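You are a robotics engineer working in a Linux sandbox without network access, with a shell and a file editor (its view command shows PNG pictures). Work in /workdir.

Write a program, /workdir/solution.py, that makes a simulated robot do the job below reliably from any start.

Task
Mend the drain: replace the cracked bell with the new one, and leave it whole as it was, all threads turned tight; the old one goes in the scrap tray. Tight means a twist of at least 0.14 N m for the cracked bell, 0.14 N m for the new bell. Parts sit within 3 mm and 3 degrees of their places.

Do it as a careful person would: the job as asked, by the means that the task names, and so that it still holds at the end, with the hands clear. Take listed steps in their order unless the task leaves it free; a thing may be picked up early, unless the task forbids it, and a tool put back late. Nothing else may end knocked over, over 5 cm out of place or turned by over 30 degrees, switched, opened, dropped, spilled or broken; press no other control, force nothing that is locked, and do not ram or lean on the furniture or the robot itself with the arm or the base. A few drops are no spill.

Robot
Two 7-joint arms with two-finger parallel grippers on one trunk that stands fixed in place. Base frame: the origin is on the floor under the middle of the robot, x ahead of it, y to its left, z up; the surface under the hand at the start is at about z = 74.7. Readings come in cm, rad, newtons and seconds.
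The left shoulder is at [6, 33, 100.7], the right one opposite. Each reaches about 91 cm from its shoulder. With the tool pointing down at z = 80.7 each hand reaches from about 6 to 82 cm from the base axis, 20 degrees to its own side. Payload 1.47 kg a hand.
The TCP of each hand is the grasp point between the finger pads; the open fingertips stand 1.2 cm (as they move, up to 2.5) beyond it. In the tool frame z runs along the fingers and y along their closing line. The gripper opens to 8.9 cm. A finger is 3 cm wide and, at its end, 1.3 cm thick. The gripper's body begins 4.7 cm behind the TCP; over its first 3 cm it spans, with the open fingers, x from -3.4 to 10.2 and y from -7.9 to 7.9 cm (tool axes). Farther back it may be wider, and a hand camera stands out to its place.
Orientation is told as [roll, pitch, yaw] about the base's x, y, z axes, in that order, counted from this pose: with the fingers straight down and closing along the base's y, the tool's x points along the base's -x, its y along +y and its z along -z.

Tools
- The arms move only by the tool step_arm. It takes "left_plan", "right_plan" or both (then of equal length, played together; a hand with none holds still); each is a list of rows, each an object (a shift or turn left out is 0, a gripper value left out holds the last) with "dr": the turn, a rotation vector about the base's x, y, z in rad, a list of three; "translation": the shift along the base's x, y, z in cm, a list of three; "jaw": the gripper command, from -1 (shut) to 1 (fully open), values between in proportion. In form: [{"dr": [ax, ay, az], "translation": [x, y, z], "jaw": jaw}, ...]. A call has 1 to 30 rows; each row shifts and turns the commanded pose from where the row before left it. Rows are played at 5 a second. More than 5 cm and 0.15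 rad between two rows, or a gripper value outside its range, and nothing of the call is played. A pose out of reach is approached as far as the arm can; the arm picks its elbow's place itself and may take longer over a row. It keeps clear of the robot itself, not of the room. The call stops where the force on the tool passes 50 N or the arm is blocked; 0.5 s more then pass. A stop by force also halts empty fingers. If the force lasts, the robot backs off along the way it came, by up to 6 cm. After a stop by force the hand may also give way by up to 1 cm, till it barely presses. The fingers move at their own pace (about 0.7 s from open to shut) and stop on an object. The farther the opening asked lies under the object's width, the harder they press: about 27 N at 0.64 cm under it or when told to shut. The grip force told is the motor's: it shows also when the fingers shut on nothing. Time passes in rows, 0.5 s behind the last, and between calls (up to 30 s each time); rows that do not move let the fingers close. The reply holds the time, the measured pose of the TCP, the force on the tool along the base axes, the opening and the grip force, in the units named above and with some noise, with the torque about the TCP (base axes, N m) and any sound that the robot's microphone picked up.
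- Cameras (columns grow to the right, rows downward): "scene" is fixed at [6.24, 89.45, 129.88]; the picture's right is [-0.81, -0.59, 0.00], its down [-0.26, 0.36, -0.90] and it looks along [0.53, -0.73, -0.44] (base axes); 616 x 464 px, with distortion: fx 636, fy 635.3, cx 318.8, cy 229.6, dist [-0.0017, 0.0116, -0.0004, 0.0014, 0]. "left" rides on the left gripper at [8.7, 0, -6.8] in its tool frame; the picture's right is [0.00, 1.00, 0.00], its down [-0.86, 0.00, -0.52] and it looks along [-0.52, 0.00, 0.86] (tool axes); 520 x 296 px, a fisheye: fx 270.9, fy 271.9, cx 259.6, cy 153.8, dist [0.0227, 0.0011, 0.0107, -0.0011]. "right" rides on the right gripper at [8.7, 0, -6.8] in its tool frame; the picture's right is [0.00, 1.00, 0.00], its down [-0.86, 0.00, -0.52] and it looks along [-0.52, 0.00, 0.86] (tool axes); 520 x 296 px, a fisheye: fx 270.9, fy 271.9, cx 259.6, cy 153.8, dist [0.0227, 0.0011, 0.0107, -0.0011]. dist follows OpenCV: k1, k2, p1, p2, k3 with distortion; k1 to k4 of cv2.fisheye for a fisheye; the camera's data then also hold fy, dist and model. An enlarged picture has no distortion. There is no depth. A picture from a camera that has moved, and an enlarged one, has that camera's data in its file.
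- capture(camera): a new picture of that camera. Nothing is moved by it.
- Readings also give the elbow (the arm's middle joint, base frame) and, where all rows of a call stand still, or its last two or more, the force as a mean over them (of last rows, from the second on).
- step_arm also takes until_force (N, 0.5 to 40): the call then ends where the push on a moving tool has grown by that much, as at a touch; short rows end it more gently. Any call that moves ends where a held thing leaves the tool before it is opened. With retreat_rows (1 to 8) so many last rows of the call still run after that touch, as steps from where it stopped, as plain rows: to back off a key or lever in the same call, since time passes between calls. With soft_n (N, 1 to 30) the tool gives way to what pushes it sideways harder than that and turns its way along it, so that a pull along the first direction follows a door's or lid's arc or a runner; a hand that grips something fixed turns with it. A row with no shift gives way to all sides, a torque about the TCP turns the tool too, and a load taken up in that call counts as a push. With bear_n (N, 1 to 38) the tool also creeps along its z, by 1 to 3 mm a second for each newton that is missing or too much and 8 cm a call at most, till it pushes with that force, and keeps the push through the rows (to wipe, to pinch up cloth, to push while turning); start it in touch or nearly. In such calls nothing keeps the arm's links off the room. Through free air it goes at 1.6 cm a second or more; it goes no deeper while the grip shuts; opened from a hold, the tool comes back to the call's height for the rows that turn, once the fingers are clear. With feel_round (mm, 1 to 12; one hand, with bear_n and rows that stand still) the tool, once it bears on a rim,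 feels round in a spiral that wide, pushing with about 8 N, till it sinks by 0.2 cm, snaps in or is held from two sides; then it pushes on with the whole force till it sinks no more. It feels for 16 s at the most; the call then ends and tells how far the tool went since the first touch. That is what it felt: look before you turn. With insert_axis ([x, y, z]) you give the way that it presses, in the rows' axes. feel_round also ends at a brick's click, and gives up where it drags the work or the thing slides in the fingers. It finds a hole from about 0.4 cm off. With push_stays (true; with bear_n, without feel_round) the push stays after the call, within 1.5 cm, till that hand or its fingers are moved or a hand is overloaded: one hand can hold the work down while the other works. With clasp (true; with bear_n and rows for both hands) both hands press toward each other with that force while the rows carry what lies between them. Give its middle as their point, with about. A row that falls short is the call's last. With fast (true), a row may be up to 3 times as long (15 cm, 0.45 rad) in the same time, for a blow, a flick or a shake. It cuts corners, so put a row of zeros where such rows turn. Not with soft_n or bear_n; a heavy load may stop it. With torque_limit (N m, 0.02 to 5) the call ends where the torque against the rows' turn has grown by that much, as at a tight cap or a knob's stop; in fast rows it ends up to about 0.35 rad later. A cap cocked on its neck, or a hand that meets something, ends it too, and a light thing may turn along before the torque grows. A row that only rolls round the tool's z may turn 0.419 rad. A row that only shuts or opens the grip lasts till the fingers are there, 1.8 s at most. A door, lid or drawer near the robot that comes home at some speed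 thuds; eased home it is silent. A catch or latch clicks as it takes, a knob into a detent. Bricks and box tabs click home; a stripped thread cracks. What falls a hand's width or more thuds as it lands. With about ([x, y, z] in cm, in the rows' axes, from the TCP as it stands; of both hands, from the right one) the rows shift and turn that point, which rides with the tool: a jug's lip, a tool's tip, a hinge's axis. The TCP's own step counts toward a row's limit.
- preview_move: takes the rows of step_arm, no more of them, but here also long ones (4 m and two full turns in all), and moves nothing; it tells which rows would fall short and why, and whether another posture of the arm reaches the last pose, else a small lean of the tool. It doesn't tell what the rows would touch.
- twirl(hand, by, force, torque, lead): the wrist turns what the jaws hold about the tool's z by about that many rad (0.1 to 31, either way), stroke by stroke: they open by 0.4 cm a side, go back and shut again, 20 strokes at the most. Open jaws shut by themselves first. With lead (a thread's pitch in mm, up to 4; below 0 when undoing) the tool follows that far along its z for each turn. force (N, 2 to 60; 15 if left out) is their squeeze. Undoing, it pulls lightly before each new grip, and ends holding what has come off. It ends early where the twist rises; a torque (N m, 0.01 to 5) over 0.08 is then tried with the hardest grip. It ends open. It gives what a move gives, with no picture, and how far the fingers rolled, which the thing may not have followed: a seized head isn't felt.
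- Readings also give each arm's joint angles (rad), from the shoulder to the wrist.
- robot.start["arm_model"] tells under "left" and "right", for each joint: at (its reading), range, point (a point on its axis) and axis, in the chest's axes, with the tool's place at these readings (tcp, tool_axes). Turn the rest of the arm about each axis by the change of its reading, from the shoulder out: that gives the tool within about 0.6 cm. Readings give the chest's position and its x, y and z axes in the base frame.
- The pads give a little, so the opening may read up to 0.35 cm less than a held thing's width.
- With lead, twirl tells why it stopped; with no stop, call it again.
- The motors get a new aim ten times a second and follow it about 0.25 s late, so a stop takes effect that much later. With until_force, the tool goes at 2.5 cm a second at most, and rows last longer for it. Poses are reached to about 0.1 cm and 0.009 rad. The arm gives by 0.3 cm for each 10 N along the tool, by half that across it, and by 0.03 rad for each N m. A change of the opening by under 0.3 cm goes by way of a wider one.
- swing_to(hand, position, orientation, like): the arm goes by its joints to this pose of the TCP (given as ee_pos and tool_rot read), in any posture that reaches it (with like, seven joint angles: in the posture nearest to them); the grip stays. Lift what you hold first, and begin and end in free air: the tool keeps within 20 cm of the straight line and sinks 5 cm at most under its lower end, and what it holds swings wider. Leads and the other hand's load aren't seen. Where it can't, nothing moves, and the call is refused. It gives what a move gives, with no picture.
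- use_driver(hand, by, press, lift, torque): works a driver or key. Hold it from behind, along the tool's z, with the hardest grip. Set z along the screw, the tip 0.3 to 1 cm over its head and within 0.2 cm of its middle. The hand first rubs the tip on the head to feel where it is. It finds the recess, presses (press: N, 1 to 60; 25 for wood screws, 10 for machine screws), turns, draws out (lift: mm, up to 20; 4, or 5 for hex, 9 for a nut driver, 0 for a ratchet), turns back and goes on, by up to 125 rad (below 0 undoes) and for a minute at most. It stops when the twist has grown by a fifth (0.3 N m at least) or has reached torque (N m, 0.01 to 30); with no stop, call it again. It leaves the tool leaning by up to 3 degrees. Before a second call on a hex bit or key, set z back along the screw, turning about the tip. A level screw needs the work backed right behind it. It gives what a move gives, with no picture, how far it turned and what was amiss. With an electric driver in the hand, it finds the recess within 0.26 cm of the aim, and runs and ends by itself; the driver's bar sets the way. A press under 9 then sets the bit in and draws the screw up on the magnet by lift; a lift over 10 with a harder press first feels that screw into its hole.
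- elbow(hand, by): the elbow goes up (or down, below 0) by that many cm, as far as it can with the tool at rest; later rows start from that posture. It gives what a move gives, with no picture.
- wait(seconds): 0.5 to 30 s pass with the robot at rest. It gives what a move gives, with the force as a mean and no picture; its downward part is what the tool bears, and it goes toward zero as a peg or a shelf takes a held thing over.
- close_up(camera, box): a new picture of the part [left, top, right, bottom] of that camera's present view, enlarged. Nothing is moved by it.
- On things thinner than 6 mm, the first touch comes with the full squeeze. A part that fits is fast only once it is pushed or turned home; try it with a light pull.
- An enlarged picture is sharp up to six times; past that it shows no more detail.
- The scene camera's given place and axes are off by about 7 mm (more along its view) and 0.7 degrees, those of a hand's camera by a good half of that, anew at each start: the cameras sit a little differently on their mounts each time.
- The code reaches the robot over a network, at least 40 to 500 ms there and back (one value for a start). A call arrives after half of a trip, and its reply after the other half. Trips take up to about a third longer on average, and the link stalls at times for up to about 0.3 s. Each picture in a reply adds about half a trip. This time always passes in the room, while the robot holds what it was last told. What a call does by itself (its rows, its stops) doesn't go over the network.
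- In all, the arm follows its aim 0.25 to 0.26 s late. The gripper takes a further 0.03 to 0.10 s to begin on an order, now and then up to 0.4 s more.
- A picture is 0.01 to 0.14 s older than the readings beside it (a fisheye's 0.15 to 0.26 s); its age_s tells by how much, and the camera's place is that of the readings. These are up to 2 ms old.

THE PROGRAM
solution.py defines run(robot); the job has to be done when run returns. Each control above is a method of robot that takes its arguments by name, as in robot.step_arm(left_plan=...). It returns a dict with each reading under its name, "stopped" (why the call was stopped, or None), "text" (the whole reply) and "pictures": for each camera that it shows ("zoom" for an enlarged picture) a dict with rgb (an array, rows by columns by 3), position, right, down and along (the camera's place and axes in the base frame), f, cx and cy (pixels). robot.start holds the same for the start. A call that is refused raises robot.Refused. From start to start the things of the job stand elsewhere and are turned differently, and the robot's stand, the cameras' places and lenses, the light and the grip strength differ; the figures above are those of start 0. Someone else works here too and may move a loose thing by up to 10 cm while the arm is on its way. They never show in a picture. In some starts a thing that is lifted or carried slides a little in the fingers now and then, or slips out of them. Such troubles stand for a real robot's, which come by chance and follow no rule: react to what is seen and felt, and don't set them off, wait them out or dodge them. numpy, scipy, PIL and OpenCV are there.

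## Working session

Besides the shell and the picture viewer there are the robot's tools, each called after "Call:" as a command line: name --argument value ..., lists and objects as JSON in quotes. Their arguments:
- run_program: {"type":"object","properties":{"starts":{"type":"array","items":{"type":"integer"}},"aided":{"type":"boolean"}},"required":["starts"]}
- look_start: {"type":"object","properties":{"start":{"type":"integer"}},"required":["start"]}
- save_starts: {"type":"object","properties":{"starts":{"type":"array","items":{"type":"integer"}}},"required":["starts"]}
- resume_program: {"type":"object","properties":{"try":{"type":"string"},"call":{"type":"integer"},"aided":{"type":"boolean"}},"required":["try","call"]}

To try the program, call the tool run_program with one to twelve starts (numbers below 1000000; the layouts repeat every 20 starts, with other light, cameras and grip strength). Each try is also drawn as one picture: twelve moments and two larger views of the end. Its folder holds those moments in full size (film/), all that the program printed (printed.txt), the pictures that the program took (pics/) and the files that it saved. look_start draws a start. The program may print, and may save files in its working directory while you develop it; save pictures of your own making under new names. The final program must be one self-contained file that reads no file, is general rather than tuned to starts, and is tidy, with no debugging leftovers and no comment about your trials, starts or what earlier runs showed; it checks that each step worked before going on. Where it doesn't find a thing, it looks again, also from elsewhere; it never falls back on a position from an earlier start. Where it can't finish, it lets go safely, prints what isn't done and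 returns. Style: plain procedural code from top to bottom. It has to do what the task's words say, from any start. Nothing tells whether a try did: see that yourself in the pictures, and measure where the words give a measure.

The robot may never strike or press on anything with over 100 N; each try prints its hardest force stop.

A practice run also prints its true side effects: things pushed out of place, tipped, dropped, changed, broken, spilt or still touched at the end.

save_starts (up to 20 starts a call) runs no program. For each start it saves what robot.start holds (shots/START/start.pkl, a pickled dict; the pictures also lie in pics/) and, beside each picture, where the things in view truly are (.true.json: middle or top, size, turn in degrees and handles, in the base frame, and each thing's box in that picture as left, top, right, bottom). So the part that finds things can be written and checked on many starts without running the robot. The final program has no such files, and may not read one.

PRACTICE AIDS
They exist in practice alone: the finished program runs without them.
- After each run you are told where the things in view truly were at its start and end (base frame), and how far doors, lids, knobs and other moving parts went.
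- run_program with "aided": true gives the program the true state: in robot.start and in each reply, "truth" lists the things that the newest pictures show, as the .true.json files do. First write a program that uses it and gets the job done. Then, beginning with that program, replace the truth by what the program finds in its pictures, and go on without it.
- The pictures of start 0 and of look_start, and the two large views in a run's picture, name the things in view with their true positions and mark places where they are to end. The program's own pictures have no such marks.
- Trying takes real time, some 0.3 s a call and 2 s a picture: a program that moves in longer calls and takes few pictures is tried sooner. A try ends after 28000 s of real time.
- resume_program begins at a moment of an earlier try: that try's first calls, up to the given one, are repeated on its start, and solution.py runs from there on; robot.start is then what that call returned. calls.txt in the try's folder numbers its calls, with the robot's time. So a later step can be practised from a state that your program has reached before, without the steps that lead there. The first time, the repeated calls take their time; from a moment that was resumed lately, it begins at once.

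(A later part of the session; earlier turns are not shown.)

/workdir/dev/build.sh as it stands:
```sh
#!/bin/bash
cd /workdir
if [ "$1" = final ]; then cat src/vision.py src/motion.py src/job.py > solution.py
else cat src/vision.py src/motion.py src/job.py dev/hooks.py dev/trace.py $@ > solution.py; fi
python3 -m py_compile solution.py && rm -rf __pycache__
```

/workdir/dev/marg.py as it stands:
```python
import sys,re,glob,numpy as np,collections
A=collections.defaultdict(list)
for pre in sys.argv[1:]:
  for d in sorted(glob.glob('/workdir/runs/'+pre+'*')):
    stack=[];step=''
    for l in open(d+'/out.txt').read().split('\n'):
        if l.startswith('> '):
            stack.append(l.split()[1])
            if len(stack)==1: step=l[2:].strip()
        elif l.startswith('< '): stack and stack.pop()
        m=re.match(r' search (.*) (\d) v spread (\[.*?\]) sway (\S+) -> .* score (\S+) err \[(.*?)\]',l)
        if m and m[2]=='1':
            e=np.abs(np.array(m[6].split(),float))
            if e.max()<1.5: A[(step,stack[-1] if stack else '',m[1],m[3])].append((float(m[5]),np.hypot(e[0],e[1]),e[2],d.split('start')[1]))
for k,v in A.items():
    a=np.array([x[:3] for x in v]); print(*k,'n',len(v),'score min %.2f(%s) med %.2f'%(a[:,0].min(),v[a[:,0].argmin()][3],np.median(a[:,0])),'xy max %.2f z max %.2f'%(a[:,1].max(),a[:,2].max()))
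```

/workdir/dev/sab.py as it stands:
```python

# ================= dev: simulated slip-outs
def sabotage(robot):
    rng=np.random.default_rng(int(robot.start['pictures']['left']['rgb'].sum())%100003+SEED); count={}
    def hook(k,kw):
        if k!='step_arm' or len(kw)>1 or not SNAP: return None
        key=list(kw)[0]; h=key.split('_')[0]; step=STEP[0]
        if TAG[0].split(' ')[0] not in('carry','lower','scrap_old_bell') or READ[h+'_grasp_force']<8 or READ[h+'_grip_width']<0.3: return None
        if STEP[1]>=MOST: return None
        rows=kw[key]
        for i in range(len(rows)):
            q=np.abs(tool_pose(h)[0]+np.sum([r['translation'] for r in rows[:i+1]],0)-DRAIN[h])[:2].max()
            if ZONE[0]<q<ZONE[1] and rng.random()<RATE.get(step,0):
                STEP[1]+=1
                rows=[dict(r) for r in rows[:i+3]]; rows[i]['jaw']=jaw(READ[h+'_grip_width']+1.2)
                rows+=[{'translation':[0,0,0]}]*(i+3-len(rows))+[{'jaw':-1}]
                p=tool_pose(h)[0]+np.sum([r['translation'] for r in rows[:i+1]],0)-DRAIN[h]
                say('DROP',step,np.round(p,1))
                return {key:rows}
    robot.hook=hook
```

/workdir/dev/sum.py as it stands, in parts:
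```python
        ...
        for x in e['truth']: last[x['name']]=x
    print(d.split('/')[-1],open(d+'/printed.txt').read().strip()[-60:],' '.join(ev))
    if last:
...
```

Call:
run_program --starts '[55,56,57,58,59,60,61,62,63,64,65,103]' --aided true

```text
start 55: the program ran to its end; ended at 355 s after 265 calls; force stops 0; side effects: none; picture: runs/028_start55/film.png
truly, at the start (base frame, cm): strainer basket middle [40.0, 10.0, 85.2], turned -90.0 degrees; slotted drain cover middle [40.0, 10.0, 87.9], turned -90.0 degrees; new bell middle [37.1, -7.5, 77.1], turned 98.0 degrees; trap scrap top [57.7, -12.3, 75.1], turned -108.0 degrees; leaflet middle [65.7, 23.7, 88.0], turned -97.0 degrees; scrap tray middle [57.7, -12.3, 76.2], turned -108.0 degrees; round bean tin middle [35.0, 46.0, 75.8], turned -90.0 degrees; brass finial middle [36.0, -38.5, 75.7], turned 90.0 degrees; brass finial middle [42.5, -38.5, 75.7], turned 90.0 degrees; brass finial middle [29.5, -38.5, 75.7], turned 90.0 degrees; brass finial middle [49.0, -38.5, 75.7], turned 90.0 degrees
truly, at the end (base frame, cm): strainer basket middle [40.0, 10.0, 85.2], turned -90.0 degrees; slotted drain cover middle [40.1, 10.0, 87.9], turned -90.0 degrees; cracked bell middle [57.1, -11.5, 77.5], turned 0.0 degrees; trap scrap top [57.7, -12.3, 75.1], turned -108.0 degrees; brass finial middle [29.5, -38.5, 75.7], turned 90.0 degrees; brass finial middle [36.0, -38.5, 75.7], turned 90.0 degrees; brass finial middle [42.5, -38.5, 75.7], turned 90.0 degrees; leaflet middle [65.7, 23.7, 88.0], turned -97.0 degrees; brass finial middle [49.0, -38.5, 75.7], turned 90.0 degrees; square wooden plate middle [33.5, -51.5, 76.6], turned -90.0 degrees; scrap tray middle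 [57.7, -12.3, 76.2], turned -108.0 degrees; shelf rest middle [41.5, -51.5, 75.4], turned -90.0 degrees; square wooden plate middle [49.5, -51.5, 76.6], turned -90.0 degrees
truly, parts that move: green gift box right inner wall turns from 90 (shut) to 0 (open) degrees: 0 at the start, 0 to 0 on the way, 0 at the end; green gift box right wall top turns from 90 (shut) to 0 (open) degrees: 0 at the start, 0 to 0 on the way, 0 at the end; green gift box right back ear turns from 90 (shut) to 0 (open) degrees: 0 at the start, 0 to 0 on the way, 0 at the end; green gift box right outer wall turns from 90 (shut) to 0 (open) degrees: -0 at the start, -0 to -0 on the way, -0 at the end; green gift box right lid wing turns from 90 (shut) to 0 (open) degrees: 0 at the start, 0 to 0 on the way, 0 at the end; green gift box right front ear turns from 90 (shut) to 0 (open) degrees: -0 at the start, -0 to -0 on the way, -0 at the end; green gift box front wall turns from 90 (shut) to 0 (open) degrees: 0 at the start, 0 to 0 on the way, 0 at the end
The new bell turned 91 degrees and holds a twist of 0.66 N m.
The drain is mended.

start 56: the program ran to its end; ended at 347 s after 264 calls; force stops 0; side effects: none; picture: runs/028_start56/film.png
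truly, at the start (base frame, cm): strainer basket middle [45.0, 15.0, 85.2], turned -90.0 degrees; slotted drain cover middle [45.0, 15.0, 87.9], turned -90.0 degrees; new bell middle [35.5, -7.0, 77.1], turned -28.0 degrees; trap scrap top [51.3, -10.8, 75.1], turned -91.0 degrees; scrap tray middle [51.3, -10.8, 76.2], turned -91.0 degrees; leaflet middle [70.7, 30.7, 88.0], turned -81.0 degrees; brass finial middle [41.0, -33.5, 75.7], turned 90.0 degrees; brass finial middle [34.5, -33.5, 75.7], turned 90.0 degrees; brass finial middle [47.5, -33.5, 75.7], turned 90.0 degrees; brass finial middle [54.0, -33.5, 75.7], turned 90.0 degrees; round bean tin middle [40.0, 51.0, 75.8], turned -90.0 degrees
truly, at the end (base frame, cm): strainer basket middle [45.0, 15.0, 85.2], turned -90.0 degrees; slotted drain cover middle [45.0, 15.0, 87.9], turned -90.0 degrees; cracked bell middle [51.4, -11.5, 77.5], turned 0.0 degrees; trap scrap top [51.3, -10.8, 75.1], turned -91.0 degrees; brass finial middle [34.5, -33.5, 75.7], turned 90.0 degrees; scrap tray middle [51.3, -10.8, 76.2], turned -91.0 degrees; brass finial middle [41.0, -33.5, 75.7], turned 90.0 degrees; brass finial middle [47.5, -33.5, 75.7], turned 90.0 degrees; leaflet middle [70.7, 30.7, 88.0], turned -81.0 degrees; brass finial middle [54.0, -33.5, 75.7], turned 90.0 degrees; square wooden plate middle [38.5, -46.5, 76.6], turned -90.0 degrees; shelf rest middle [46.5, -46.5, 75.4], turned -90.0 degrees; square wooden plate middle [54.5, -46.5, 76.6], turned -90.0 degrees
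truly, parts that move: green gift box right inner wall turns from 90 (shut) to 0 (open) degrees: 0 at the start, 0 to 0 on the way, 0 at the end; green gift box right wall top turns from 90 (shut) to 0 (open) degrees: 0 at the start, 0 to 0 on the way, 0 at the end; green gift box right back ear turns from 90 (shut) to 0 (open) degrees: 0 at the start, 0 to 0 on the way, 0 at the end; green gift box right outer wall turns from 90 (shut) to 0 (open) degrees: -0 at the start, -0 to -0 on the way, -0 at the end; green gift box right lid wing turns from 90 (shut) to 0 (open) degrees: 0 at the start, 0 to 0 on the way, 0 at the end; green gift box right front ear turns from 90 (shut) to 0 (open) degrees: -0 at the start, -0 to -0 on the way, -0 at the end; green gift box front wall turns from 90 (shut) to 0 (open) degrees: 0 at the start, 0 to 0 on the way, 0 at the end
The new bell turned 90 degrees and holds a twist of 0.69 N m.
The drain is mended.

start 57: the program ran to its end; ended at 411 s after 258 calls; force stops 0; side effects: none; picture: runs/028_start57/film.png
truly, at the start (base frame, cm): strainer basket middle [45.0, 15.0, 85.2], turned -90.0 degrees; slotted drain cover middle [45.0, 15.0, 87.9], turned -90.0 degrees; new bell middle [39.1, -8.1, 77.1], turned 115.0 degrees; trap scrap top [56.9, -4.2, 75.1], turned -83.0 degrees; scrap tray middle [56.9, -4.2, 76.2], turned -83.0 degrees; brass finial middle [41.0, -33.5, 75.7], turned 90.0 degrees; brass finial middle [34.5, -33.5, 75.7], turned 90.0 degrees; brass finial middle [47.5, -33.5, 75.7], turned 90.0 degrees; brass finial middle [54.0, -33.5, 75.7], turned 90.0 degrees; leaflet middle [65.8, 28.9, 88.0], turned -91.0 degrees
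truly, at the end (base frame, cm): strainer basket middle [45.0, 15.0, 85.2], turned -90.0 degrees; slotted drain cover middle [45.0, 14.9, 87.9], turned -90.0 degrees; cracked bell middle [57.4, -4.6, 77.5], turned 0.0 degrees; trap scrap top [56.9, -4.2, 75.1], turned -83.0 degrees; leaflet middle [65.8, 28.9, 88.0], turned -91.0 degrees; brass finial middle [34.5, -33.5, 75.7], turned 90.0 degrees; brass finial middle [41.0, -33.5, 75.7], turned 90.0 degrees; brass finial middle [47.5, -33.5, 75.7], turned 90.0 degrees; scrap tray middle [56.9, -4.2, 76.2], turned -83.0 degrees; brass finial middle [54.0, -33.5, 75.7], turned 90.0 degrees; square wooden plate middle [38.5, -46.5, 76.6], turned -90.0 degrees; shelf rest middle [46.5, -46.5, 75.4], turned -90.0 degrees; square wooden plate middle [54.5, -46.5, 76.6], turned -90.0 degrees
truly, parts that move: green gift box right inner wall turns from 90 (shut) to 0 (open) degrees: 0 at the start, 0 to 0 on the way, 0 at the end; green gift box right wall top turns from 90 (shut) to 0 (open) degrees: 0 at the start, 0 to 0 on the way, 0 at the end; green gift box right outer wall turns from 90 (shut) to 0 (open) degrees: -0 at the start, -0 to -0 on the way, -0 at the end; green gift box right back ear turns from 90 (shut) to 0 (open) degrees: 0 at the start, 0 to 0 on the way, 0 at the end; green gift box right lid wing turns from 90 (shut) to 0 (open) degrees: 0 at the start, 0 to 0 on the way, 0 at the end; green gift box right front ear turns from 90 (shut) to 0 (open) degrees: -0 at the start, -0 to -0 on the way, -0 at the end; green gift box back wall turns from 90 (shut) to 0 (open) degrees: -0 at the start, -0 to -0 on the way, -0 at the end
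The new bell turned 90 degrees and holds a twist of 0.32 N m.
The drain is mended.

start 58: the program ran to its end; ended at 619 s after 331 calls; force stops 0; side effects: none; picture: runs/028_start58/film.png
truly, at the start (base frame, cm): strainer basket middle [40.0, 15.0, 85.2], turned -90.0 degrees; slotted drain cover middle [40.0, 15.0, 87.9], turned -90.0 degrees; new bell middle [29.2, -3.0, 77.1], turned -132.0 degrees; trap scrap top [45.1, -9.4, 75.1], turned -93.0 degrees; leaflet middle [62.6, 29.7, 88.0], turned -85.0 degrees; scrap tray middle [45.1, -9.4, 76.2], turned -93.0 degrees; round bean tin middle [35.0, 51.0, 75.8], turned -90.0 degrees; brass finial middle [36.0, -33.5, 75.7], turned 90.0 degrees; brass finial middle [42.5, -33.5, 75.7], turned 90.0 degrees
truly, at the end (base frame, cm): strainer basket middle [40.0, 15.1, 85.2], turned -90.0 degrees; slotted drain cover middle [40.1, 15.0, 87.9], turned -90.0 degrees; cracked bell middle [45.0, -9.7, 77.5], turned 0.0 degrees; trap scrap top [45.1, -9.4, 75.1], turned -93.0 degrees; brass finial middle [29.5, -33.5, 75.7], turned 90.0 degrees; brass finial middle [36.0, -33.5, 75.7], turned 90.0 degrees; scrap tray middle [45.1, -9.4, 76.2], turned -93.0 degrees; leaflet middle [62.6, 29.7, 88.0], turned -85.0 degrees; brass finial middle [42.5, -33.5, 75.7], turned 90.0 degrees; brass finial middle [49.0, -33.5, 75.7], turned 90.0 degrees; square wooden plate middle [33.5, -46.5, 76.6], turned -90.0 degrees; shelf rest middle [41.5, -46.5, 75.4], turned -90.0 degrees; square wooden plate middle [49.5, -46.5, 76.6], turned -90.0 degrees
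truly, parts that move: green gift box right inner wall turns from 90 (shut) to 0 (open) degrees: 0 at the start, 0 to 0 on the way, 0 at the end; green gift box right wall top turns from 90 (shut) to 0 (open) degrees: 0 at the start, 0 to 0 on the way, 0 at the end; green gift box right outer wall turns from 90 (shut) to 0 (open) degrees: -0 at the start, -0 to -0 on the way, -0 at the end; green gift box right back ear turns from 90 (shut) to 0 (open) degrees: 0 at the start, 0 to 0 on the way, 0 at the end; green gift box right lid wing turns from 90 (shut) to 0 (open) degrees: 0 at the start, 0 to 0 on the way, 0 at the end; green gift box right front ear turns from 90 (shut) to 0 (open) degrees: -0 at the start, -0 to -0 on the way, -0 at the end; green gift box back wall turns from 90 (shut) to 0 (open) degrees: -0 at the start, -0 to -0 on the way, -0 at the end
The new bell turned 90 degrees and holds a twist of 0.30 N m.
The drain is mended.

start 59: the program ran to its end; ended at 363 s after 257 calls; force stops 0; side effects: none; picture: runs/028_start59/film.png
truly, at the start (base frame, cm): strainer basket middle [40.0, 10.0, 85.2], turned -90.0 degrees; slotted drain cover middle [40.0, 10.0, 87.9], turned -90.0 degrees; new bell middle [33.7, -12.8, 77.1], turned -172.0 degrees; trap scrap top [57.0, -11.0, 75.1], turned -117.0 degrees; leaflet middle [68.8, 29.0, 88.0], turned -105.0 degrees; round bean tin middle [35.0, 46.0, 75.8], turned -90.0 degrees; scrap tray middle [57.0, -11.0, 76.2], turned -117.0 degrees
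truly, at the end (base frame, cm): strainer basket middle [40.1, 10.0, 85.2], turned -90.0 degrees; slotted drain cover middle [40.1, 10.0, 87.9], turned -90.0 degrees; cracked bell middle [57.4, -11.0, 77.5], turned 0.0 degrees; trap scrap top [57.0, -11.0, 75.1], turned -117.0 degrees; brass finial middle [29.5, -38.5, 75.7], turned 90.0 degrees; brass finial middle [36.0, -38.5, 75.7], turned 90.0 degrees; brass finial middle [42.5, -38.5, 75.7], turned 90.0 degrees; brass finial middle [49.0, -38.5, 75.7], turned 90.0 degrees; scrap tray middle [57.0, -11.0, 76.2], turned -117.0 degrees; square wooden plate middle [33.5, -51.5, 76.6], turned -90.0 degrees; leaflet middle [68.8, 29.0, 88.0], turned -105.0 degrees; shelf rest middle [41.5, -51.5, 75.4], turned -90.0 degrees; square wooden plate middle [49.5, -51.5, 76.6], turned -90.0 degrees
truly, parts that move: green gift box right inner wall turns from 90 (shut) to 0 (open) degrees: 0 at the start, 0 to 0 on the way, 0 at the end; green gift box right wall top turns from 90 (shut) to 0 (open) degrees: 0 at the start, 0 to 0 on the way, 0 at the end; green gift box right outer wall turns from 90 (shut) to 0 (open) degrees: -0 at the start, -0 to -0 on the way, -0 at the end; green gift box right back ear turns from 90 (shut) to 0 (open) degrees: 0 at the start, 0 to 0 on the way, 0 at the end; green gift box right lid wing turns from 90 (shut) to 0 (open) degrees: 0 at the start, 0 to 0 on the way, 0 at the end; green gift box right front ear turns from 90 (shut) to 0 (open) degrees: -0 at the start, -0 to -0 on the way, -0 at the end; green gift box back wall turns from 90 (shut) to 0 (open) degrees: -0 at the start, -0 to -0 on the way, -0 at the end; green gift box front wall turns from 90 (shut) to 0 (open) degrees: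 0 at the start, 0 to 0 on the way, 0 at the end
The new bell turned 90 degrees and holds a twist of 0.71 N m.
The drain is mended.

start 60: the program ran to its end; ended at 429 s after 276 calls; force stops 0; side effects: none; picture: runs/028_start60/film.png
truly, at the start (base frame, cm): strainer basket middle [45.0, 15.0, 85.2], turned -90.0 degrees; slotted drain cover middle [45.0, 15.0, 87.9], turned -90.0 degrees; new bell middle [42.6, -11.1, 77.1], turned -159.0 degrees; trap scrap top [58.3, -6.6, 75.1], turned -116.0 degrees; scrap tray middle [58.3, -6.6, 76.2], turned -116.0 degrees; brass finial middle [41.0, -33.5, 75.7], turned 90.0 degrees; brass finial middle [34.5, -33.5, 75.7], turned 90.0 degrees; brass finial middle [47.5, -33.5, 75.7], turned 90.0 degrees; round bean tin middle [40.0, 51.0, 75.8], turned -90.0 degrees; brass finial middle [54.0, -33.5, 75.7], turned 90.0 degrees
truly, at the end (base frame, cm): strainer basket middle [45.0, 14.9, 85.2], turned -90.0 degrees; slotted drain cover middle [45.1, 15.0, 87.9], turned -90.0 degrees; cracked bell middle [58.9, -5.9, 77.5], turned 0.0 degrees; trap scrap top [58.3, -6.6, 75.1], turned -116.0 degrees; brass finial middle [34.5, -33.5, 75.7], turned 90.0 degrees; brass finial middle [41.0, -33.5, 75.7], turned 90.0 degrees; brass finial middle [47.5, -33.5, 75.7], turned 90.0 degrees; brass finial middle [54.0, -33.5, 75.7], turned 90.0 degrees; scrap tray middle [58.3, -6.6, 76.2], turned -116.0 degrees; leaflet middle [73.0, 31.0, 88.0], turned -100.0 degrees; square wooden plate middle [38.5, -46.5, 76.6], turned -90.0 degrees; shelf rest middle [46.5, -46.5, 75.4], turned -90.0 degrees; square wooden plate middle [54.5, -46.5, 76.6], turned -90.0 degrees
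truly, parts that move: green gift box right inner wall turns from 90 (shut) to 0 (open) degrees: 0 at the start, 0 to 0 on the way, 0 at the end; green gift box right wall top turns from 90 (shut) to 0 (open) degrees: 0 at the start, 0 to 0 on the way, 0 at the end; green gift box right back ear turns from 90 (shut) to 0 (open) degrees: 0 at the start, 0 to 0 on the way, 0 at the end; green gift box right outer wall turns from 90 (shut) to 0 (open) degrees: -0 at the start, -0 to -0 on the way, -0 at the end; green gift box right lid wing turns from 90 (shut) to 0 (open) degrees: 0 at the start, 0 to 0 on the way, 0 at the end; green gift box right front ear turns from 90 (shut) to 0 (open) degrees: -0 at the start, -0 to -0 on the way, -0 at the end; green gift box front wall turns from 90 (shut) to 0 (open) degrees: 0 at the start, 0 to 0 on the way, 0 at the end; green gift box lid turns from 90 (shut) to 0 (open) degrees: -0 at the start, -0 to -0 on the way, -0 at the end
The new bell turned 91 degrees and holds a twist of 0.62 N m.
The drain is mended.

start 61: the program ran to its end; ended at 493 s after 293 calls; force stops 0; side effects: none; picture: runs/028_start61/film.png
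truly, at the start (base frame, cm): strainer basket middle [45.0, 10.0, 85.2], turned -90.0 degrees; slotted drain cover middle [45.0, 10.0, 87.9], turned -90.0 degrees; new bell middle [38.7, -16.1, 77.1], turned -139.0 degrees; trap scrap top [54.9, -13.2, 75.1], turned -89.0 degrees; scrap tray middle [54.9, -13.2, 76.2], turned -89.0 degrees; leaflet middle [67.8, 29.6, 88.0], turned -94.0 degrees; brass finial middle [41.0, -38.5, 75.7], turned 90.0 degrees; brass finial middle [47.5, -38.5, 75.7], turned 90.0 degrees; brass finial middle [34.5, -38.5, 75.7], turned 90.0 degrees; round bean tin middle [40.0, 46.0, 75.8], turned -90.0 degrees; brass finial middle [54.0, -38.5, 75.7], turned 90.0 degrees; square wooden plate middle [38.5, -51.5, 76.6], turned -90.0 degrees; shelf rest middle [46.5, -51.5, 75.4], turned -90.0 degrees; square wooden plate middle [54.5, -51.5, 76.6], turned -90.0 degrees
truly, at the end (base frame, cm): strainer basket middle [45.1, 10.1, 85.2], turned -90.0 degrees; slotted drain cover middle [45.0, 9.9, 87.9], turned -90.0 degrees; cracked bell middle [55.4, -12.4, 77.5], turned 0.0 degrees; trap scrap top [55.0, -13.2, 75.1], turned -89.0 degrees; brass finial middle [34.5, -38.5, 75.7], turned 90.0 degrees; brass finial middle [41.0, -38.5, 75.7], turned 90.0 degrees; brass finial middle [47.5, -38.5, 75.7], turned 90.0 degrees; scrap tray middle [55.0, -13.2, 76.2], turned -89.0 degrees; leaflet middle [67.8, 29.6, 88.0], turned -94.0 degrees; brass finial middle [54.0, -38.5, 75.7], turned 90.0 degrees; square wooden plate middle [38.5, -51.5, 76.6], turned -90.0 degrees; shelf rest middle [46.5, -51.5, 75.4], turned -90.0 degrees; square wooden plate middle [54.5, -51.5, 76.6], turned -90.0 degrees
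truly, parts that move: green gift box right inner wall turns from 90 (shut) to 0 (open) degrees: 0 at the start, 0 to 0 on the way, 0 at the end; green gift box right wall top turns from 90 (shut) to 0 (open) degrees: 0 at the start, 0 to 0 on the way, 0 at the end; green gift box right back ear turns from 90 (shut) to 0 (open) degrees: 0 at the start, 0 to 0 on the way, 0 at the end; green gift box right outer wall turns from 90 (shut) to 0 (open) degrees: -0 at the start, -0 to -0 on the way, -0 at the end; green gift box right lid wing turns from 90 (shut) to 0 (open) degrees: 0 at the start, 0 to 0 on the way, 0 at the end; green gift box right front ear turns from 90 (shut) to 0 (open) degrees: -0 at the start, -0 to -0 on the way, -0 at the end; green gift box back wall turns from 90 (shut) to 0 (open) degrees: -0 at the start, -0 to -0 on the way, -0 at the end
The new bell turned 90 degrees and holds a twist of 0.32 N m.
The drain is mended.

start 62: the program ran to its end; ended at 390 s after 262 calls; force stops 0; side effects: none; picture: runs/028_start62/film.png
truly, at the start (base frame, cm): strainer basket middle [45.0, 10.0, 85.2], turned -90.0 degrees; slotted drain cover middle [45.0, 10.0, 87.9], turned -90.0 degrees; new bell middle [41.0, -15.7, 77.1], turned 151.0 degrees; trap scrap top [63.6, -8.8, 75.1], turned -57.0 degrees; brass finial middle [34.5, -38.5, 75.7], turned 90.0 degrees; brass finial middle [41.0, -38.5, 75.7], turned 90.0 degrees
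truly, at the end (base frame, cm): strainer basket middle [45.0, 10.0, 85.2], turned -90.0 degrees; slotted drain cover middle [45.1, 10.0, 87.9], turned -90.0 degrees; cracked bell middle [64.0, -9.4, 77.5], turned 0.0 degrees; trap scrap top [63.6, -8.8, 75.1], turned -57.0 degrees; brass finial middle [34.5, -38.5, 75.7], turned 90.0 degrees; brass finial middle [41.0, -38.5, 75.7], turned 90.0 degrees; brass finial middle [47.5, -38.5, 75.7], turned 90.0 degrees; brass finial middle [54.0, -38.5, 75.7], turned 90.0 degrees; scrap tray middle [63.6, -8.8, 76.2], turned -57.0 degrees; square wooden plate middle [38.5, -51.5, 76.6], turned -90.0 degrees; leaflet middle [70.4, 33.5, 88.0], turned -92.0 degrees; shelf rest middle [46.5, -51.5, 75.4], turned -90.0 degrees; square wooden plate middle [54.5, -51.5, 76.6], turned -90.0 degrees
truly, parts that move: green gift box right inner wall turns from 90 (shut) to 0 (open) degrees: 0 at the start, 0 to 0 on the way, 0 at the end; green gift box right wall top turns from 90 (shut) to 0 (open) degrees: 0 at the start, 0 to 0 on the way, 0 at the end; green gift box right back ear turns from 90 (shut) to 0 (open) degrees: 0 at the start, 0 to 0 on the way, 0 at the end; green gift box right outer wall turns from 90 (shut) to 0 (open) degrees: -0 at the start, -0 to -0 on the way, -0 at the end; green gift box right lid wing turns from 90 (shut) to 0 (open) degrees: 0 at the start, 0 to 0 on the way, 0 at the end; green gift box right front ear turns from 90 (shut) to 0 (open) degrees: -0 at the start, -0 to -0 on the way, -0 at the end; green gift box back wall turns from 90 (shut) to 0 (open) degrees: -0 at the start, -0 to -0 on the way, -0 at the end; green gift box lid turns from 90 (shut) to 0 (open) degrees: -0 at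 the start, -0 to -0 on the way, -0 at the end
The new bell turned 90 degrees and holds a twist of 0.47 N m.
The drain is mended.

start 63: the program ran to its end; ended at 459 s after 316 calls; force stops 0; side effects: none; picture: runs/028_start63/film.png
truly, at the start (base frame, cm): strainer basket middle [40.0, 10.0, 85.2], turned -90.0 degrees; slotted drain cover middle [40.0, 10.0, 87.9], turned -90.0 degrees; new bell middle [29.9, -6.9, 77.1], turned 37.0 degrees; trap scrap top [47.9, -11.4, 75.1], turned -71.0 degrees; leaflet middle [61.0, 24.5, 88.0], turned -85.0 degrees; scrap tray middle [47.9, -11.4, 76.2], turned -71.0 degrees; round bean tin middle [35.0, 46.0, 75.8], turned -90.0 degrees; brass finial middle [36.0, -38.5, 75.7], turned 90.0 degrees; brass finial middle [42.5, -38.5, 75.7], turned 90.0 degrees; brass finial middle [29.5, -38.5, 75.7], turned 90.0 degrees; brass finial middle [49.0, -38.5, 75.7], turned 90.0 degrees
truly, at the end (base frame, cm): strainer basket middle [40.1, 9.9, 85.2], turned -90.0 degrees; slotted drain cover middle [40.1, 10.0, 87.9], turned -90.0 degrees; cracked bell middle [47.4, -11.6, 77.5], turned 0.0 degrees; trap scrap top [48.0, -11.4, 75.1], turned -71.0 degrees; brass finial middle [29.5, -38.5, 75.7], turned 90.0 degrees; leaflet middle [61.0, 24.5, 88.0], turned -85.0 degrees; brass finial middle [36.0, -38.5, 75.7], turned 90.0 degrees; brass finial middle [42.5, -38.5, 75.7], turned 90.0 degrees; scrap tray middle [48.0, -11.4, 76.2], turned -71.0 degrees; brass finial middle [49.0, -38.5, 75.7], turned 90.0 degrees; square wooden plate middle [33.5, -51.5, 76.6], turned -90.0 degrees; shelf rest middle [41.5, -51.5, 75.4], turned -90.0 degrees; square wooden plate middle [49.5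, -51.5, 76.6], turned -90.0 degrees
truly, parts that move: green gift box right inner wall turns from 90 (shut) to 0 (open) degrees: 0 at the start, 0 to 0 on the way, 0 at the end; green gift box right wall top turns from 90 (shut) to 0 (open) degrees: 0 at the start, 0 to 0 on the way, 0 at the end; green gift box right outer wall turns from 90 (shut) to 0 (open) degrees: -0 at the start, -0 to -0 on the way, -0 at the end; green gift box right back ear turns from 90 (shut) to 0 (open) degrees: 0 at the start, 0 to 0 on the way, 0 at the end; green gift box right front ear turns from 90 (shut) to 0 (open) degrees: -0 at the start, -0 to -0 on the way, -0 at the end; green gift box right lid wing turns from 90 (shut) to 0 (open) degrees: 0 at the start, 0 to 0 on the way, 0 at the end; green gift box front wall turns from 90 (shut) to 0 (open) degrees: 0 at the start, 0 to 0 on the way, 0 at the end
The new bell turned 90 degrees and holds a twist of 0.69 N m.
The drain is mended.

start 64: the program ran to its end; ended at 417 s after 258 calls; force stops 0; side effects: none; picture: runs/028_start64/film.png
truly, at the start (base frame, cm): strainer basket middle [40.0, 10.0, 85.2], turned -90.0 degrees; slotted drain cover middle [40.0, 10.0, 87.9], turned -90.0 degrees; new bell middle [28.0, -8.0, 77.1], turned -172.0 degrees; trap scrap top [53.9, -13.4, 75.1], turned -127.0 degrees; scrap tray middle [53.9, -13.4, 76.2], turned -127.0 degrees; leaflet middle [62.2, 30.4, 88.0], turned -89.0 degrees
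truly, at the end (base frame, cm): strainer basket middle [40.0, 9.9, 85.2], turned -90.0 degrees; slotted drain cover middle [40.0, 9.9, 87.9], turned -90.0 degrees; cracked bell middle [55.2, -12.9, 77.5], turned 0.0 degrees; trap scrap top [53.9, -13.4, 75.1], turned -127.0 degrees; brass finial middle [29.5, -38.5, 75.7], turned 90.0 degrees; brass finial middle [36.0, -38.5, 75.7], turned 90.0 degrees; brass finial middle [42.5, -38.5, 75.7], turned 90.0 degrees; leaflet middle [62.2, 30.4, 88.0], turned -89.0 degrees; brass finial middle [49.0, -38.5, 75.7], turned 90.0 degrees; scrap tray middle [53.9, -13.4, 76.2], turned -127.0 degrees; square wooden plate middle [33.5, -51.5, 76.6], turned -90.0 degrees; shelf rest middle [41.5, -51.5, 75.4], turned -90.0 degrees; square wooden plate middle [49.5, -51.5, 76.6], turned -90.0 degrees
truly, parts that move: green gift box right inner wall turns from 90 (shut) to 0 (open) degrees: 0 at the start, 0 to 0 on the way, 0 at the end; green gift box right wall top turns from 90 (shut) to 0 (open) degrees: 0 at the start, 0 to 0 on the way, 0 at the end; green gift box right outer wall turns from 90 (shut) to 0 (open) degrees: -0 at the start, -0 to -0 on the way, -0 at the end; green gift box right back ear turns from 90 (shut) to 0 (open) degrees: 0 at the start, 0 to 0 on the way, 0 at the end; green gift box right lid wing turns from 90 (shut) to 0 (open) degrees: 0 at the start, 0 to 0 on the way, 0 at the end; green gift box right front ear turns from 90 (shut) to 0 (open) degrees: -0 at the start, -0 to -0 on the way, -0 at the end; green gift box back wall turns from 90 (shut) to 0 (open) degrees: -0 at the start, -0 to -0 on the way, -0 at the end
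The new bell turned 90 degrees and holds a twist of 0.42 N m.
The drain is mended.

start 65: the program ran to its end; ended at 347 s after 260 calls; force stops 0; side effects: none; picture: runs/028_start65/film.png
truly, at the start (base frame, cm): strainer basket middle [40.0, 10.0, 85.2], turned -90.0 degrees; slotted drain cover middle [40.0, 10.0, 87.9], turned -90.0 degrees; new bell middle [29.0, -11.1, 77.1], turned -47.0 degrees; trap scrap top [48.7, -14.1, 75.1], turned -97.0 degrees; leaflet middle [62.7, 26.0, 88.0], turned -79.0 degrees; scrap tray middle [48.7, -14.1, 76.2], turned -97.0 degrees
truly, at the end (base frame, cm): strainer basket middle [40.0, 10.0, 85.2], turned -90.0 degrees; slotted drain cover middle [40.1, 9.9, 87.9], turned -90.0 degrees; cracked bell middle [49.2, -13.5, 77.5], turned 0.0 degrees; trap scrap top [48.8, -14.1, 75.1], turned -97.0 degrees; brass finial middle [29.5, -38.5, 75.7], turned 90.0 degrees; brass finial middle [36.0, -38.5, 75.7], turned 90.0 degrees; brass finial middle [42.5, -38.5, 75.7], turned 90.0 degrees; leaflet middle [62.7, 26.0, 88.0], turned -79.0 degrees; scrap tray middle [48.8, -14.1, 76.2], turned -97.0 degrees; brass finial middle [49.0, -38.5, 75.7], turned 90.0 degrees; square wooden plate middle [33.5, -51.5, 76.6], turned -90.0 degrees; shelf rest middle [41.5, -51.5, 75.4], turned -90.0 degrees; square wooden plate middle [49.5, -51.5, 76.6], turned -90.0 degrees
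truly, parts that move: green gift box right inner wall turns from 90 (shut) to 0 (open) degrees: 0 at the start, 0 to 0 on the way, 0 at the end; green gift box right wall top turns from 90 (shut) to 0 (open) degrees: 0 at the start, 0 to 0 on the way, 0 at the end; green gift box right outer wall turns from 90 (shut) to 0 (open) degrees: -0 at the start, -0 to -0 on the way, -0 at the end; green gift box right back ear turns from 90 (shut) to 0 (open) degrees: 0 at the start, 0 to 0 on the way, 0 at the end; green gift box right lid wing turns from 90 (shut) to 0 (open) degrees: 0 at the start, 0 to 0 on the way, 0 at the end; green gift box right front ear turns from 90 (shut) to 0 (open) degrees: -0 at the start, -0 to -0 on the way, -0 at the end; green gift box back wall turns from 90 (shut) to 0 (open) degrees: -0 at the start, -0 to -0 on the way, -0 at the end
The new bell turned 91 degrees and holds a twist of 0.61 N m.
The drain is mended.

start 103: the program ran to its end; ended at 434 s after 294 calls; force stops 0; side effects: none; picture: runs/028_start103/film.png
truly, at the start (base frame, cm): strainer basket middle [40.0, 10.0, 85.2], turned -90.0 degrees; slotted drain cover middle [40.0, 10.0, 87.9], turned -90.0 degrees; new bell middle [29.9, -6.9, 77.1], turned 37.0 degrees; trap scrap top [47.9, -11.4, 75.1], turned -71.0 degrees; scrap tray middle [47.9, -11.4, 76.2], turned -71.0 degrees; leaflet middle [61.0, 24.5, 88.0], turned -85.0 degrees; brass finial middle [42.5, -38.5, 75.7], turned 90.0 degrees; brass finial middle [49.0, -38.5, 75.7], turned 90.0 degrees; brass finial middle [36.0, -38.5, 75.7], turned 90.0 degrees; brass finial middle [29.5, -38.5, 75.7], turned 90.0 degrees; round bean tin middle [35.0, 46.0, 75.8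], turned -90.0 degrees
truly, at the end (base frame, cm): strainer basket middle [40.0, 10.0, 85.2], turned -90.0 degrees; slotted drain cover middle [40.1, 10.0, 87.9], turned -90.0 degrees; cracked bell middle [47.6, -12.2, 77.5], turned 0.0 degrees; trap scrap top [47.9, -11.4, 75.1], turned -71.0 degrees; brass finial middle [29.5, -38.5, 75.7], turned 90.0 degrees; leaflet middle [61.0, 24.5, 88.0], turned -85.0 degrees; brass finial middle [36.0, -38.5, 75.7], turned 90.0 degrees; brass finial middle [42.5, -38.5, 75.7], turned 90.0 degrees; scrap tray middle [47.9, -11.4, 76.2], turned -71.0 degrees; brass finial middle [49.0, -38.5, 75.7], turned 90.0 degrees; square wooden plate middle [33.5, -51.5, 76.6], turned -90.0 degrees; shelf rest middle [41.5, -51.5, 75.4], turned -90.0 degrees; square wooden plate middle [49.5, -51.5, 76.6], turned -90.0 degrees
truly, parts that move: green gift box right inner wall turns from 90 (shut) to 0 (open) degrees: 0 at the start, 0 to 0 on the way, 0 at the end; green gift box right wall top turns from 90 (shut) to 0 (open) degrees: 0 at the start, 0 to 0 on the way, 0 at the end; green gift box right outer wall turns from 90 (shut) to 0 (open) degrees: -0 at the start, -0 to -0 on the way, -0 at the end; green gift box right back ear turns from 90 (shut) to 0 (open) degrees: 0 at the start, 0 to 0 on the way, 0 at the end; green gift box right lid wing turns from 90 (shut) to 0 (open) degrees: 0 at the start, 0 to 0 on the way, 0 at the end; green gift box right front ear turns from 90 (shut) to 0 (open) degrees: -0 at the start, -0 to -0 on the way, -0 at the end
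The new bell turned 91 degrees and holds a twist of 0.52 N m.
The drain is mended.
```

```bash
cd /workdir; sed -i "s/open(d+'\/printed.txt').read().strip()\[-60:\]/open(d+'\/printed.txt').read().strip().split('\\\\n')[-1][-60:].replace('The drain is mended.','OK')/" dev/sum.py; python3 dev/sum.py 028 | sed -E 's/^ +cover.*(new \[.*) old.*/     \1/' | cut -c1-420; python3 dev/marg.py 028 | awk '{print}' | sed -E 's/\[[0-9., ]+\] //' | grep -E "min 0\.[0-5]"
```

```text
028_start103 OK |cover h |baske h |scrap h |fit_n b -1.92 {t0 e0.3 T [ -8.9 -24.9 -10.4] t0} h |baske h |cover h
     new [ 0.   0.  81.4] y-90 t0
028_start55 OK |cover h |baske h |scrap h |fit_n h |baske h |cover h
     new [ 0.   0.  81.4] y-90 t0
028_start56 OK |cover h |baske h |scrap h |fit_n h |baske h |cover h
     new [ 0.   0.  81.4] y-90 t0
028_start57 OK |cover h |baske h |scrap h |fit_n h |baske h |cover h
     new [ 0.   0.  81.4] y90 t0
028_start58 OK |cover h |baske h |scrap h |fit_n b -2.12 {t0 e0.2 T [-10.1 -21.2 -10.5] t0} grip_handle=X {t0 e0.2 T [-10.2 -27.3 -10.5] t0} h |baske h |cover h SLIP {t0 e0.1 T [ 3. 26.9 -11.7] t0} h
     new [ 0.   0.  81.4] y90 t0
028_start59 OK |cover h |baske h |scrap h |fit_n h |baske h |cover h
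     new [ 0.   0.  81.4] y90 t0
028_start60 OK |cover h |baske h |scrap h |fit_n grip_handle=X {t0 e0.1 T [ -4.9 -30.7 -10.4] t0} h |baske h |cover h
     new [ 0.   0.  81.4] y-90 t0
028_start61 OK |cover h |baske h |scrap h lower=X h |fit_n h |baske h |cover h
     new [ 0.   0.  81.4] y-90 t0
028_start62 OK |cover h |baske h |scrap h |fit_n h |baske h |cover h
     new [ 0.   0.  81.4] y90 t0
028_start63 OK |cover h |baske h |scrap h |fit_n b -2.03 {t0 e0.1 T [ -9. -24.1 -10.3] t0} h |baske grip_handle=X {t0 e0.1 T [-12.1 24.7 -11.5] t0} h |cover h
     new [ 0.   0.  81.4] y-90 t0
028_start64 OK |cover h |baske h |scrap h |fit_n h |baske h |cover h 0.56
     new [ 0.   0.  81.4] y90 t0
028_start65 OK |cover h |baske h |scrap h |fit_n h |baske h |cover h
     new [ 0.   0.  81.4] y-89 t0
scrap_old_bell grip_handle cracked bell n 26 score min 0.54(63) med 0.68 xy max 0.21 z max 0.16
scrap_old_bell carry cracked bell n 13 score min 0.56(58) med 0.65 xy max 0.19 z max 0.14
scrap_old_bell lower cracked bell n 26 score min 0.55(62) med 0.64 xy max 0.17 z max 0.14
fit_new_bell lower new bell n 24 score min 0.58(56) med 0.71 xy max 0.21 z max 0.10
put_back cover lower cover n 24 score min 0.59(62) med 0.69 xy max 0.19 z max 0.09
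```

```bash
cd /workdir; grep -n "" runs/028_start61/out.txt | awk '/> scrap_old_bell/{p=1} /< scrap_old_bell/{p=0} p' | awk '/> lower/{c++} c==1' | head -24 | cut -c1-230; echo; grep -n "" runs/028_start64/out.txt | tail -28 | head -24 | cut -c1-200
```

```text
222:> lower 
223:  #137 r 6  t 224.9 [55.54, -12.49, 85.08] [0.003, 0.002, 0.002] F [-0.8, 0.7, -1.0] Tz 0.05 w 1.19 
224: pic 34 right call 139
225: search cracked bell 1 v spread [0.9, 0.9, 0.9] sway 0.15 -> [ 55.64 -12.34  78.06] tilt 0.7 score 0.66 err [ 0.11  0.05 -0.14] ttilt 0 tyaw 0.0
226: hold True [-0.13  0.11  7.05] [ 0.01 -0.   -1.  ] 180.0
227:  #140 r 4 {'until_force': 4} t 229.5 [55.29, -12.39, 83.37] [-0.002, 0.016, 0.002] F [0.9, -0.2, -1.1] Tz 0.02 w 1.19 
228: pic 35 right call 142
229: search cracked bell 1 v spread [0.9, 0.9, 0.9] sway 0.15 -> [ 55.32 -12.33  76.33] tilt 0.3 score 0.69 err [ 0.13  0.08 -0.07] ttilt 1 tyaw 0.0
230: hold True [-0.14  0.12  7.01] [ 0.01 -0.   -1.  ] 180.0
231:  #143 r 2 {'until_force': 4} t 233.3 [55.39, -12.37, 82.73] [0.0, 0.009, -0.007] F [0.4, 0.6, -0.6] Tz 0.02 w 1.19 
232:  #144 r 1 {'until_force': 4} t 234.4 [55.38, -12.48, 82.82] [-0.002, 0.016, 0.002] F [0.0, 0.2, -1.1] Tz 0.0 w 1.19 
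233:  #145 r 10 {'until_force': 3} t 236.0 [55.42, -12.6, 82.35] [-0.003, 0.016, 0.002] F [0.0, -0.7, 0.8] Tz 0.01 w 0.03 ['TOUCH']
234:< lower None
235:> let_go 
236:  #146 r 1  t 237.3 [55.44, -12.57, 82.43] [-0.003, 0.014, 0.002] F [0.6, 0.1, 2.3] Tz 0.03 w 2.19 
237:  #147 r 4  t 238.9 [55.32, -12.59, 89.16] [-0.003, 0.016, 0.002] F [-0.4, -0.8, 0.2] Tz 0.03 w 2.19 
238:< let_go None
239:> find cracked bell
240: at call 147
241:  #148 r 3  t 240.3 [55.33, -12.36, 96.51] [0.0, 0.014, 0.003] F [0.1, -0.4, -0.5] Tz 0.01 w 2.19 
242:  #149 r 3  t 241.8 [50.41, -12.61, 100.51] [0.0, -0.002, 0.002] F [0.6, -0.2, 0.6] Tz 0.05 w 2.19 
243: pic 36 right call 151
244:  #152 r 4  t 245.5 [46.44, -21.84, 103.5] [0.0, 0.0, 0.0] F [1.0, 0.0, -0.2] Tz -0.01 w 2.19 
245: pic 37 right call 154

393: pic 54 left call 243
394: search cover 1 v spread [0.9, 0.9, 0.9] sway 0.15 -> [44.11 35.97 89.54] tilt 0.1 score 0.75 err [ 0.11 -0.03 -0.06] ttilt 0 tyaw -94.0
395: yaw -4.3
396: hold True [0.07 0.03 2.97] [ 0.01 -0.   -1.  ] -4.4
397:  #244 l 11  t 398.6 [40.2, 10.01, 92.57] [-0.002, 0.003, 0.068] F [0.2, -0.3, -0.3] Tz 0.04 w 2.36 
398:< carry True
399:> lower 
400: pic 55 left call 246
401: search cover 1 v spread [0.9, 0.9, 0.9] sway 0.15 -> [40.12 10.03 89.57] tilt 0.3 score 0.62 err [ 0.02  0.03 -0.03] ttilt 0 tyaw -90.0
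402: yaw 0.4
403: hold True [0.09 0.02 2.95] [ 0.01 -0.   -1.  ] -4.2
404:  #247 l 4 {'until_force': 4} t 402.5 [40.1, 10.02, 90.86] [0.0, 0.005, 0.07] F [-0.1, 0.3, 0.4] Tz 0.01 w 2.36 
405: pic 56 left call 249
406: search cover 1 v spread [0.9, 0.9, 0.9] sway 0.15 -> [40.   10.06 87.93] tilt 0.2 score 0.73 err [-0.01  0.06 -0.07] ttilt 0 tyaw -91.0
407: yaw -0.4
408: hold True [0.1  0.08 2.96] [ 0.01 -0.   -1.  ] -4.4
409:  #250 l 2 {'until_force': 4} t 406.0 [40.21, 9.9, 90.31] [0.004, 0.011, 0.079] F [1.0, -0.1, -1.1] Tz 0.01 w 2.36 
410:  #251 l 10 {'until_force': 3} t 407.4 [40.18, 9.89, 90.19] [0.004, 0.011, 0.079] F [0.6, -0.8, -1.4] Tz 0.0 w 2.36 ['TOUCH']
411:< lower 0.56
412:  #252 l 1  t 408.6 [40.19, 9.89, 90.2] [0.004, 0.011, 0.079] F [-0.1, 0.5, 0.2] Tz -0.03 w 4.57 
413:  #253 l 6 {'until_force': 3} t 410.3 [40.15, 9.89, 89.45] [0.002, 0.011, 0.079] F [0.0, 0.9, 1.2] Tz 0.02 w 4.57 ['TOUCH']
414:  #254 l 4  t 411.9 [40.2, 10.02, 96.51] [0.002, 0.011, 0.079] F [0.4, -0.3, -0.2] Tz 0.01 w 4.57 
415: pic 57 left call 256
416: search cover 1 v spread [0.6, 0.6, 0.6] sway 0.00 -> [39.85  9.86 86.94] tilt 0.0 score 0.78 err [-0.15 -0.04  0.24] ttilt 0 tyaw -90.0
```

```bash
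cd /workdir; cat > /tmp/cfg.py <<'EOF'

SEED=11; MOST=1; CYCLES=(4,4,0,0); ZONE=(-1,99)
RATE={'set_aside cover':0.05,'set_aside basket':0.05,'put_back basket':0.05,'put_back cover':0.05}
EOF
dev/build.sh dev/sab.py dev/loop.py /tmp/cfg.py
```

```text
(no output)
```

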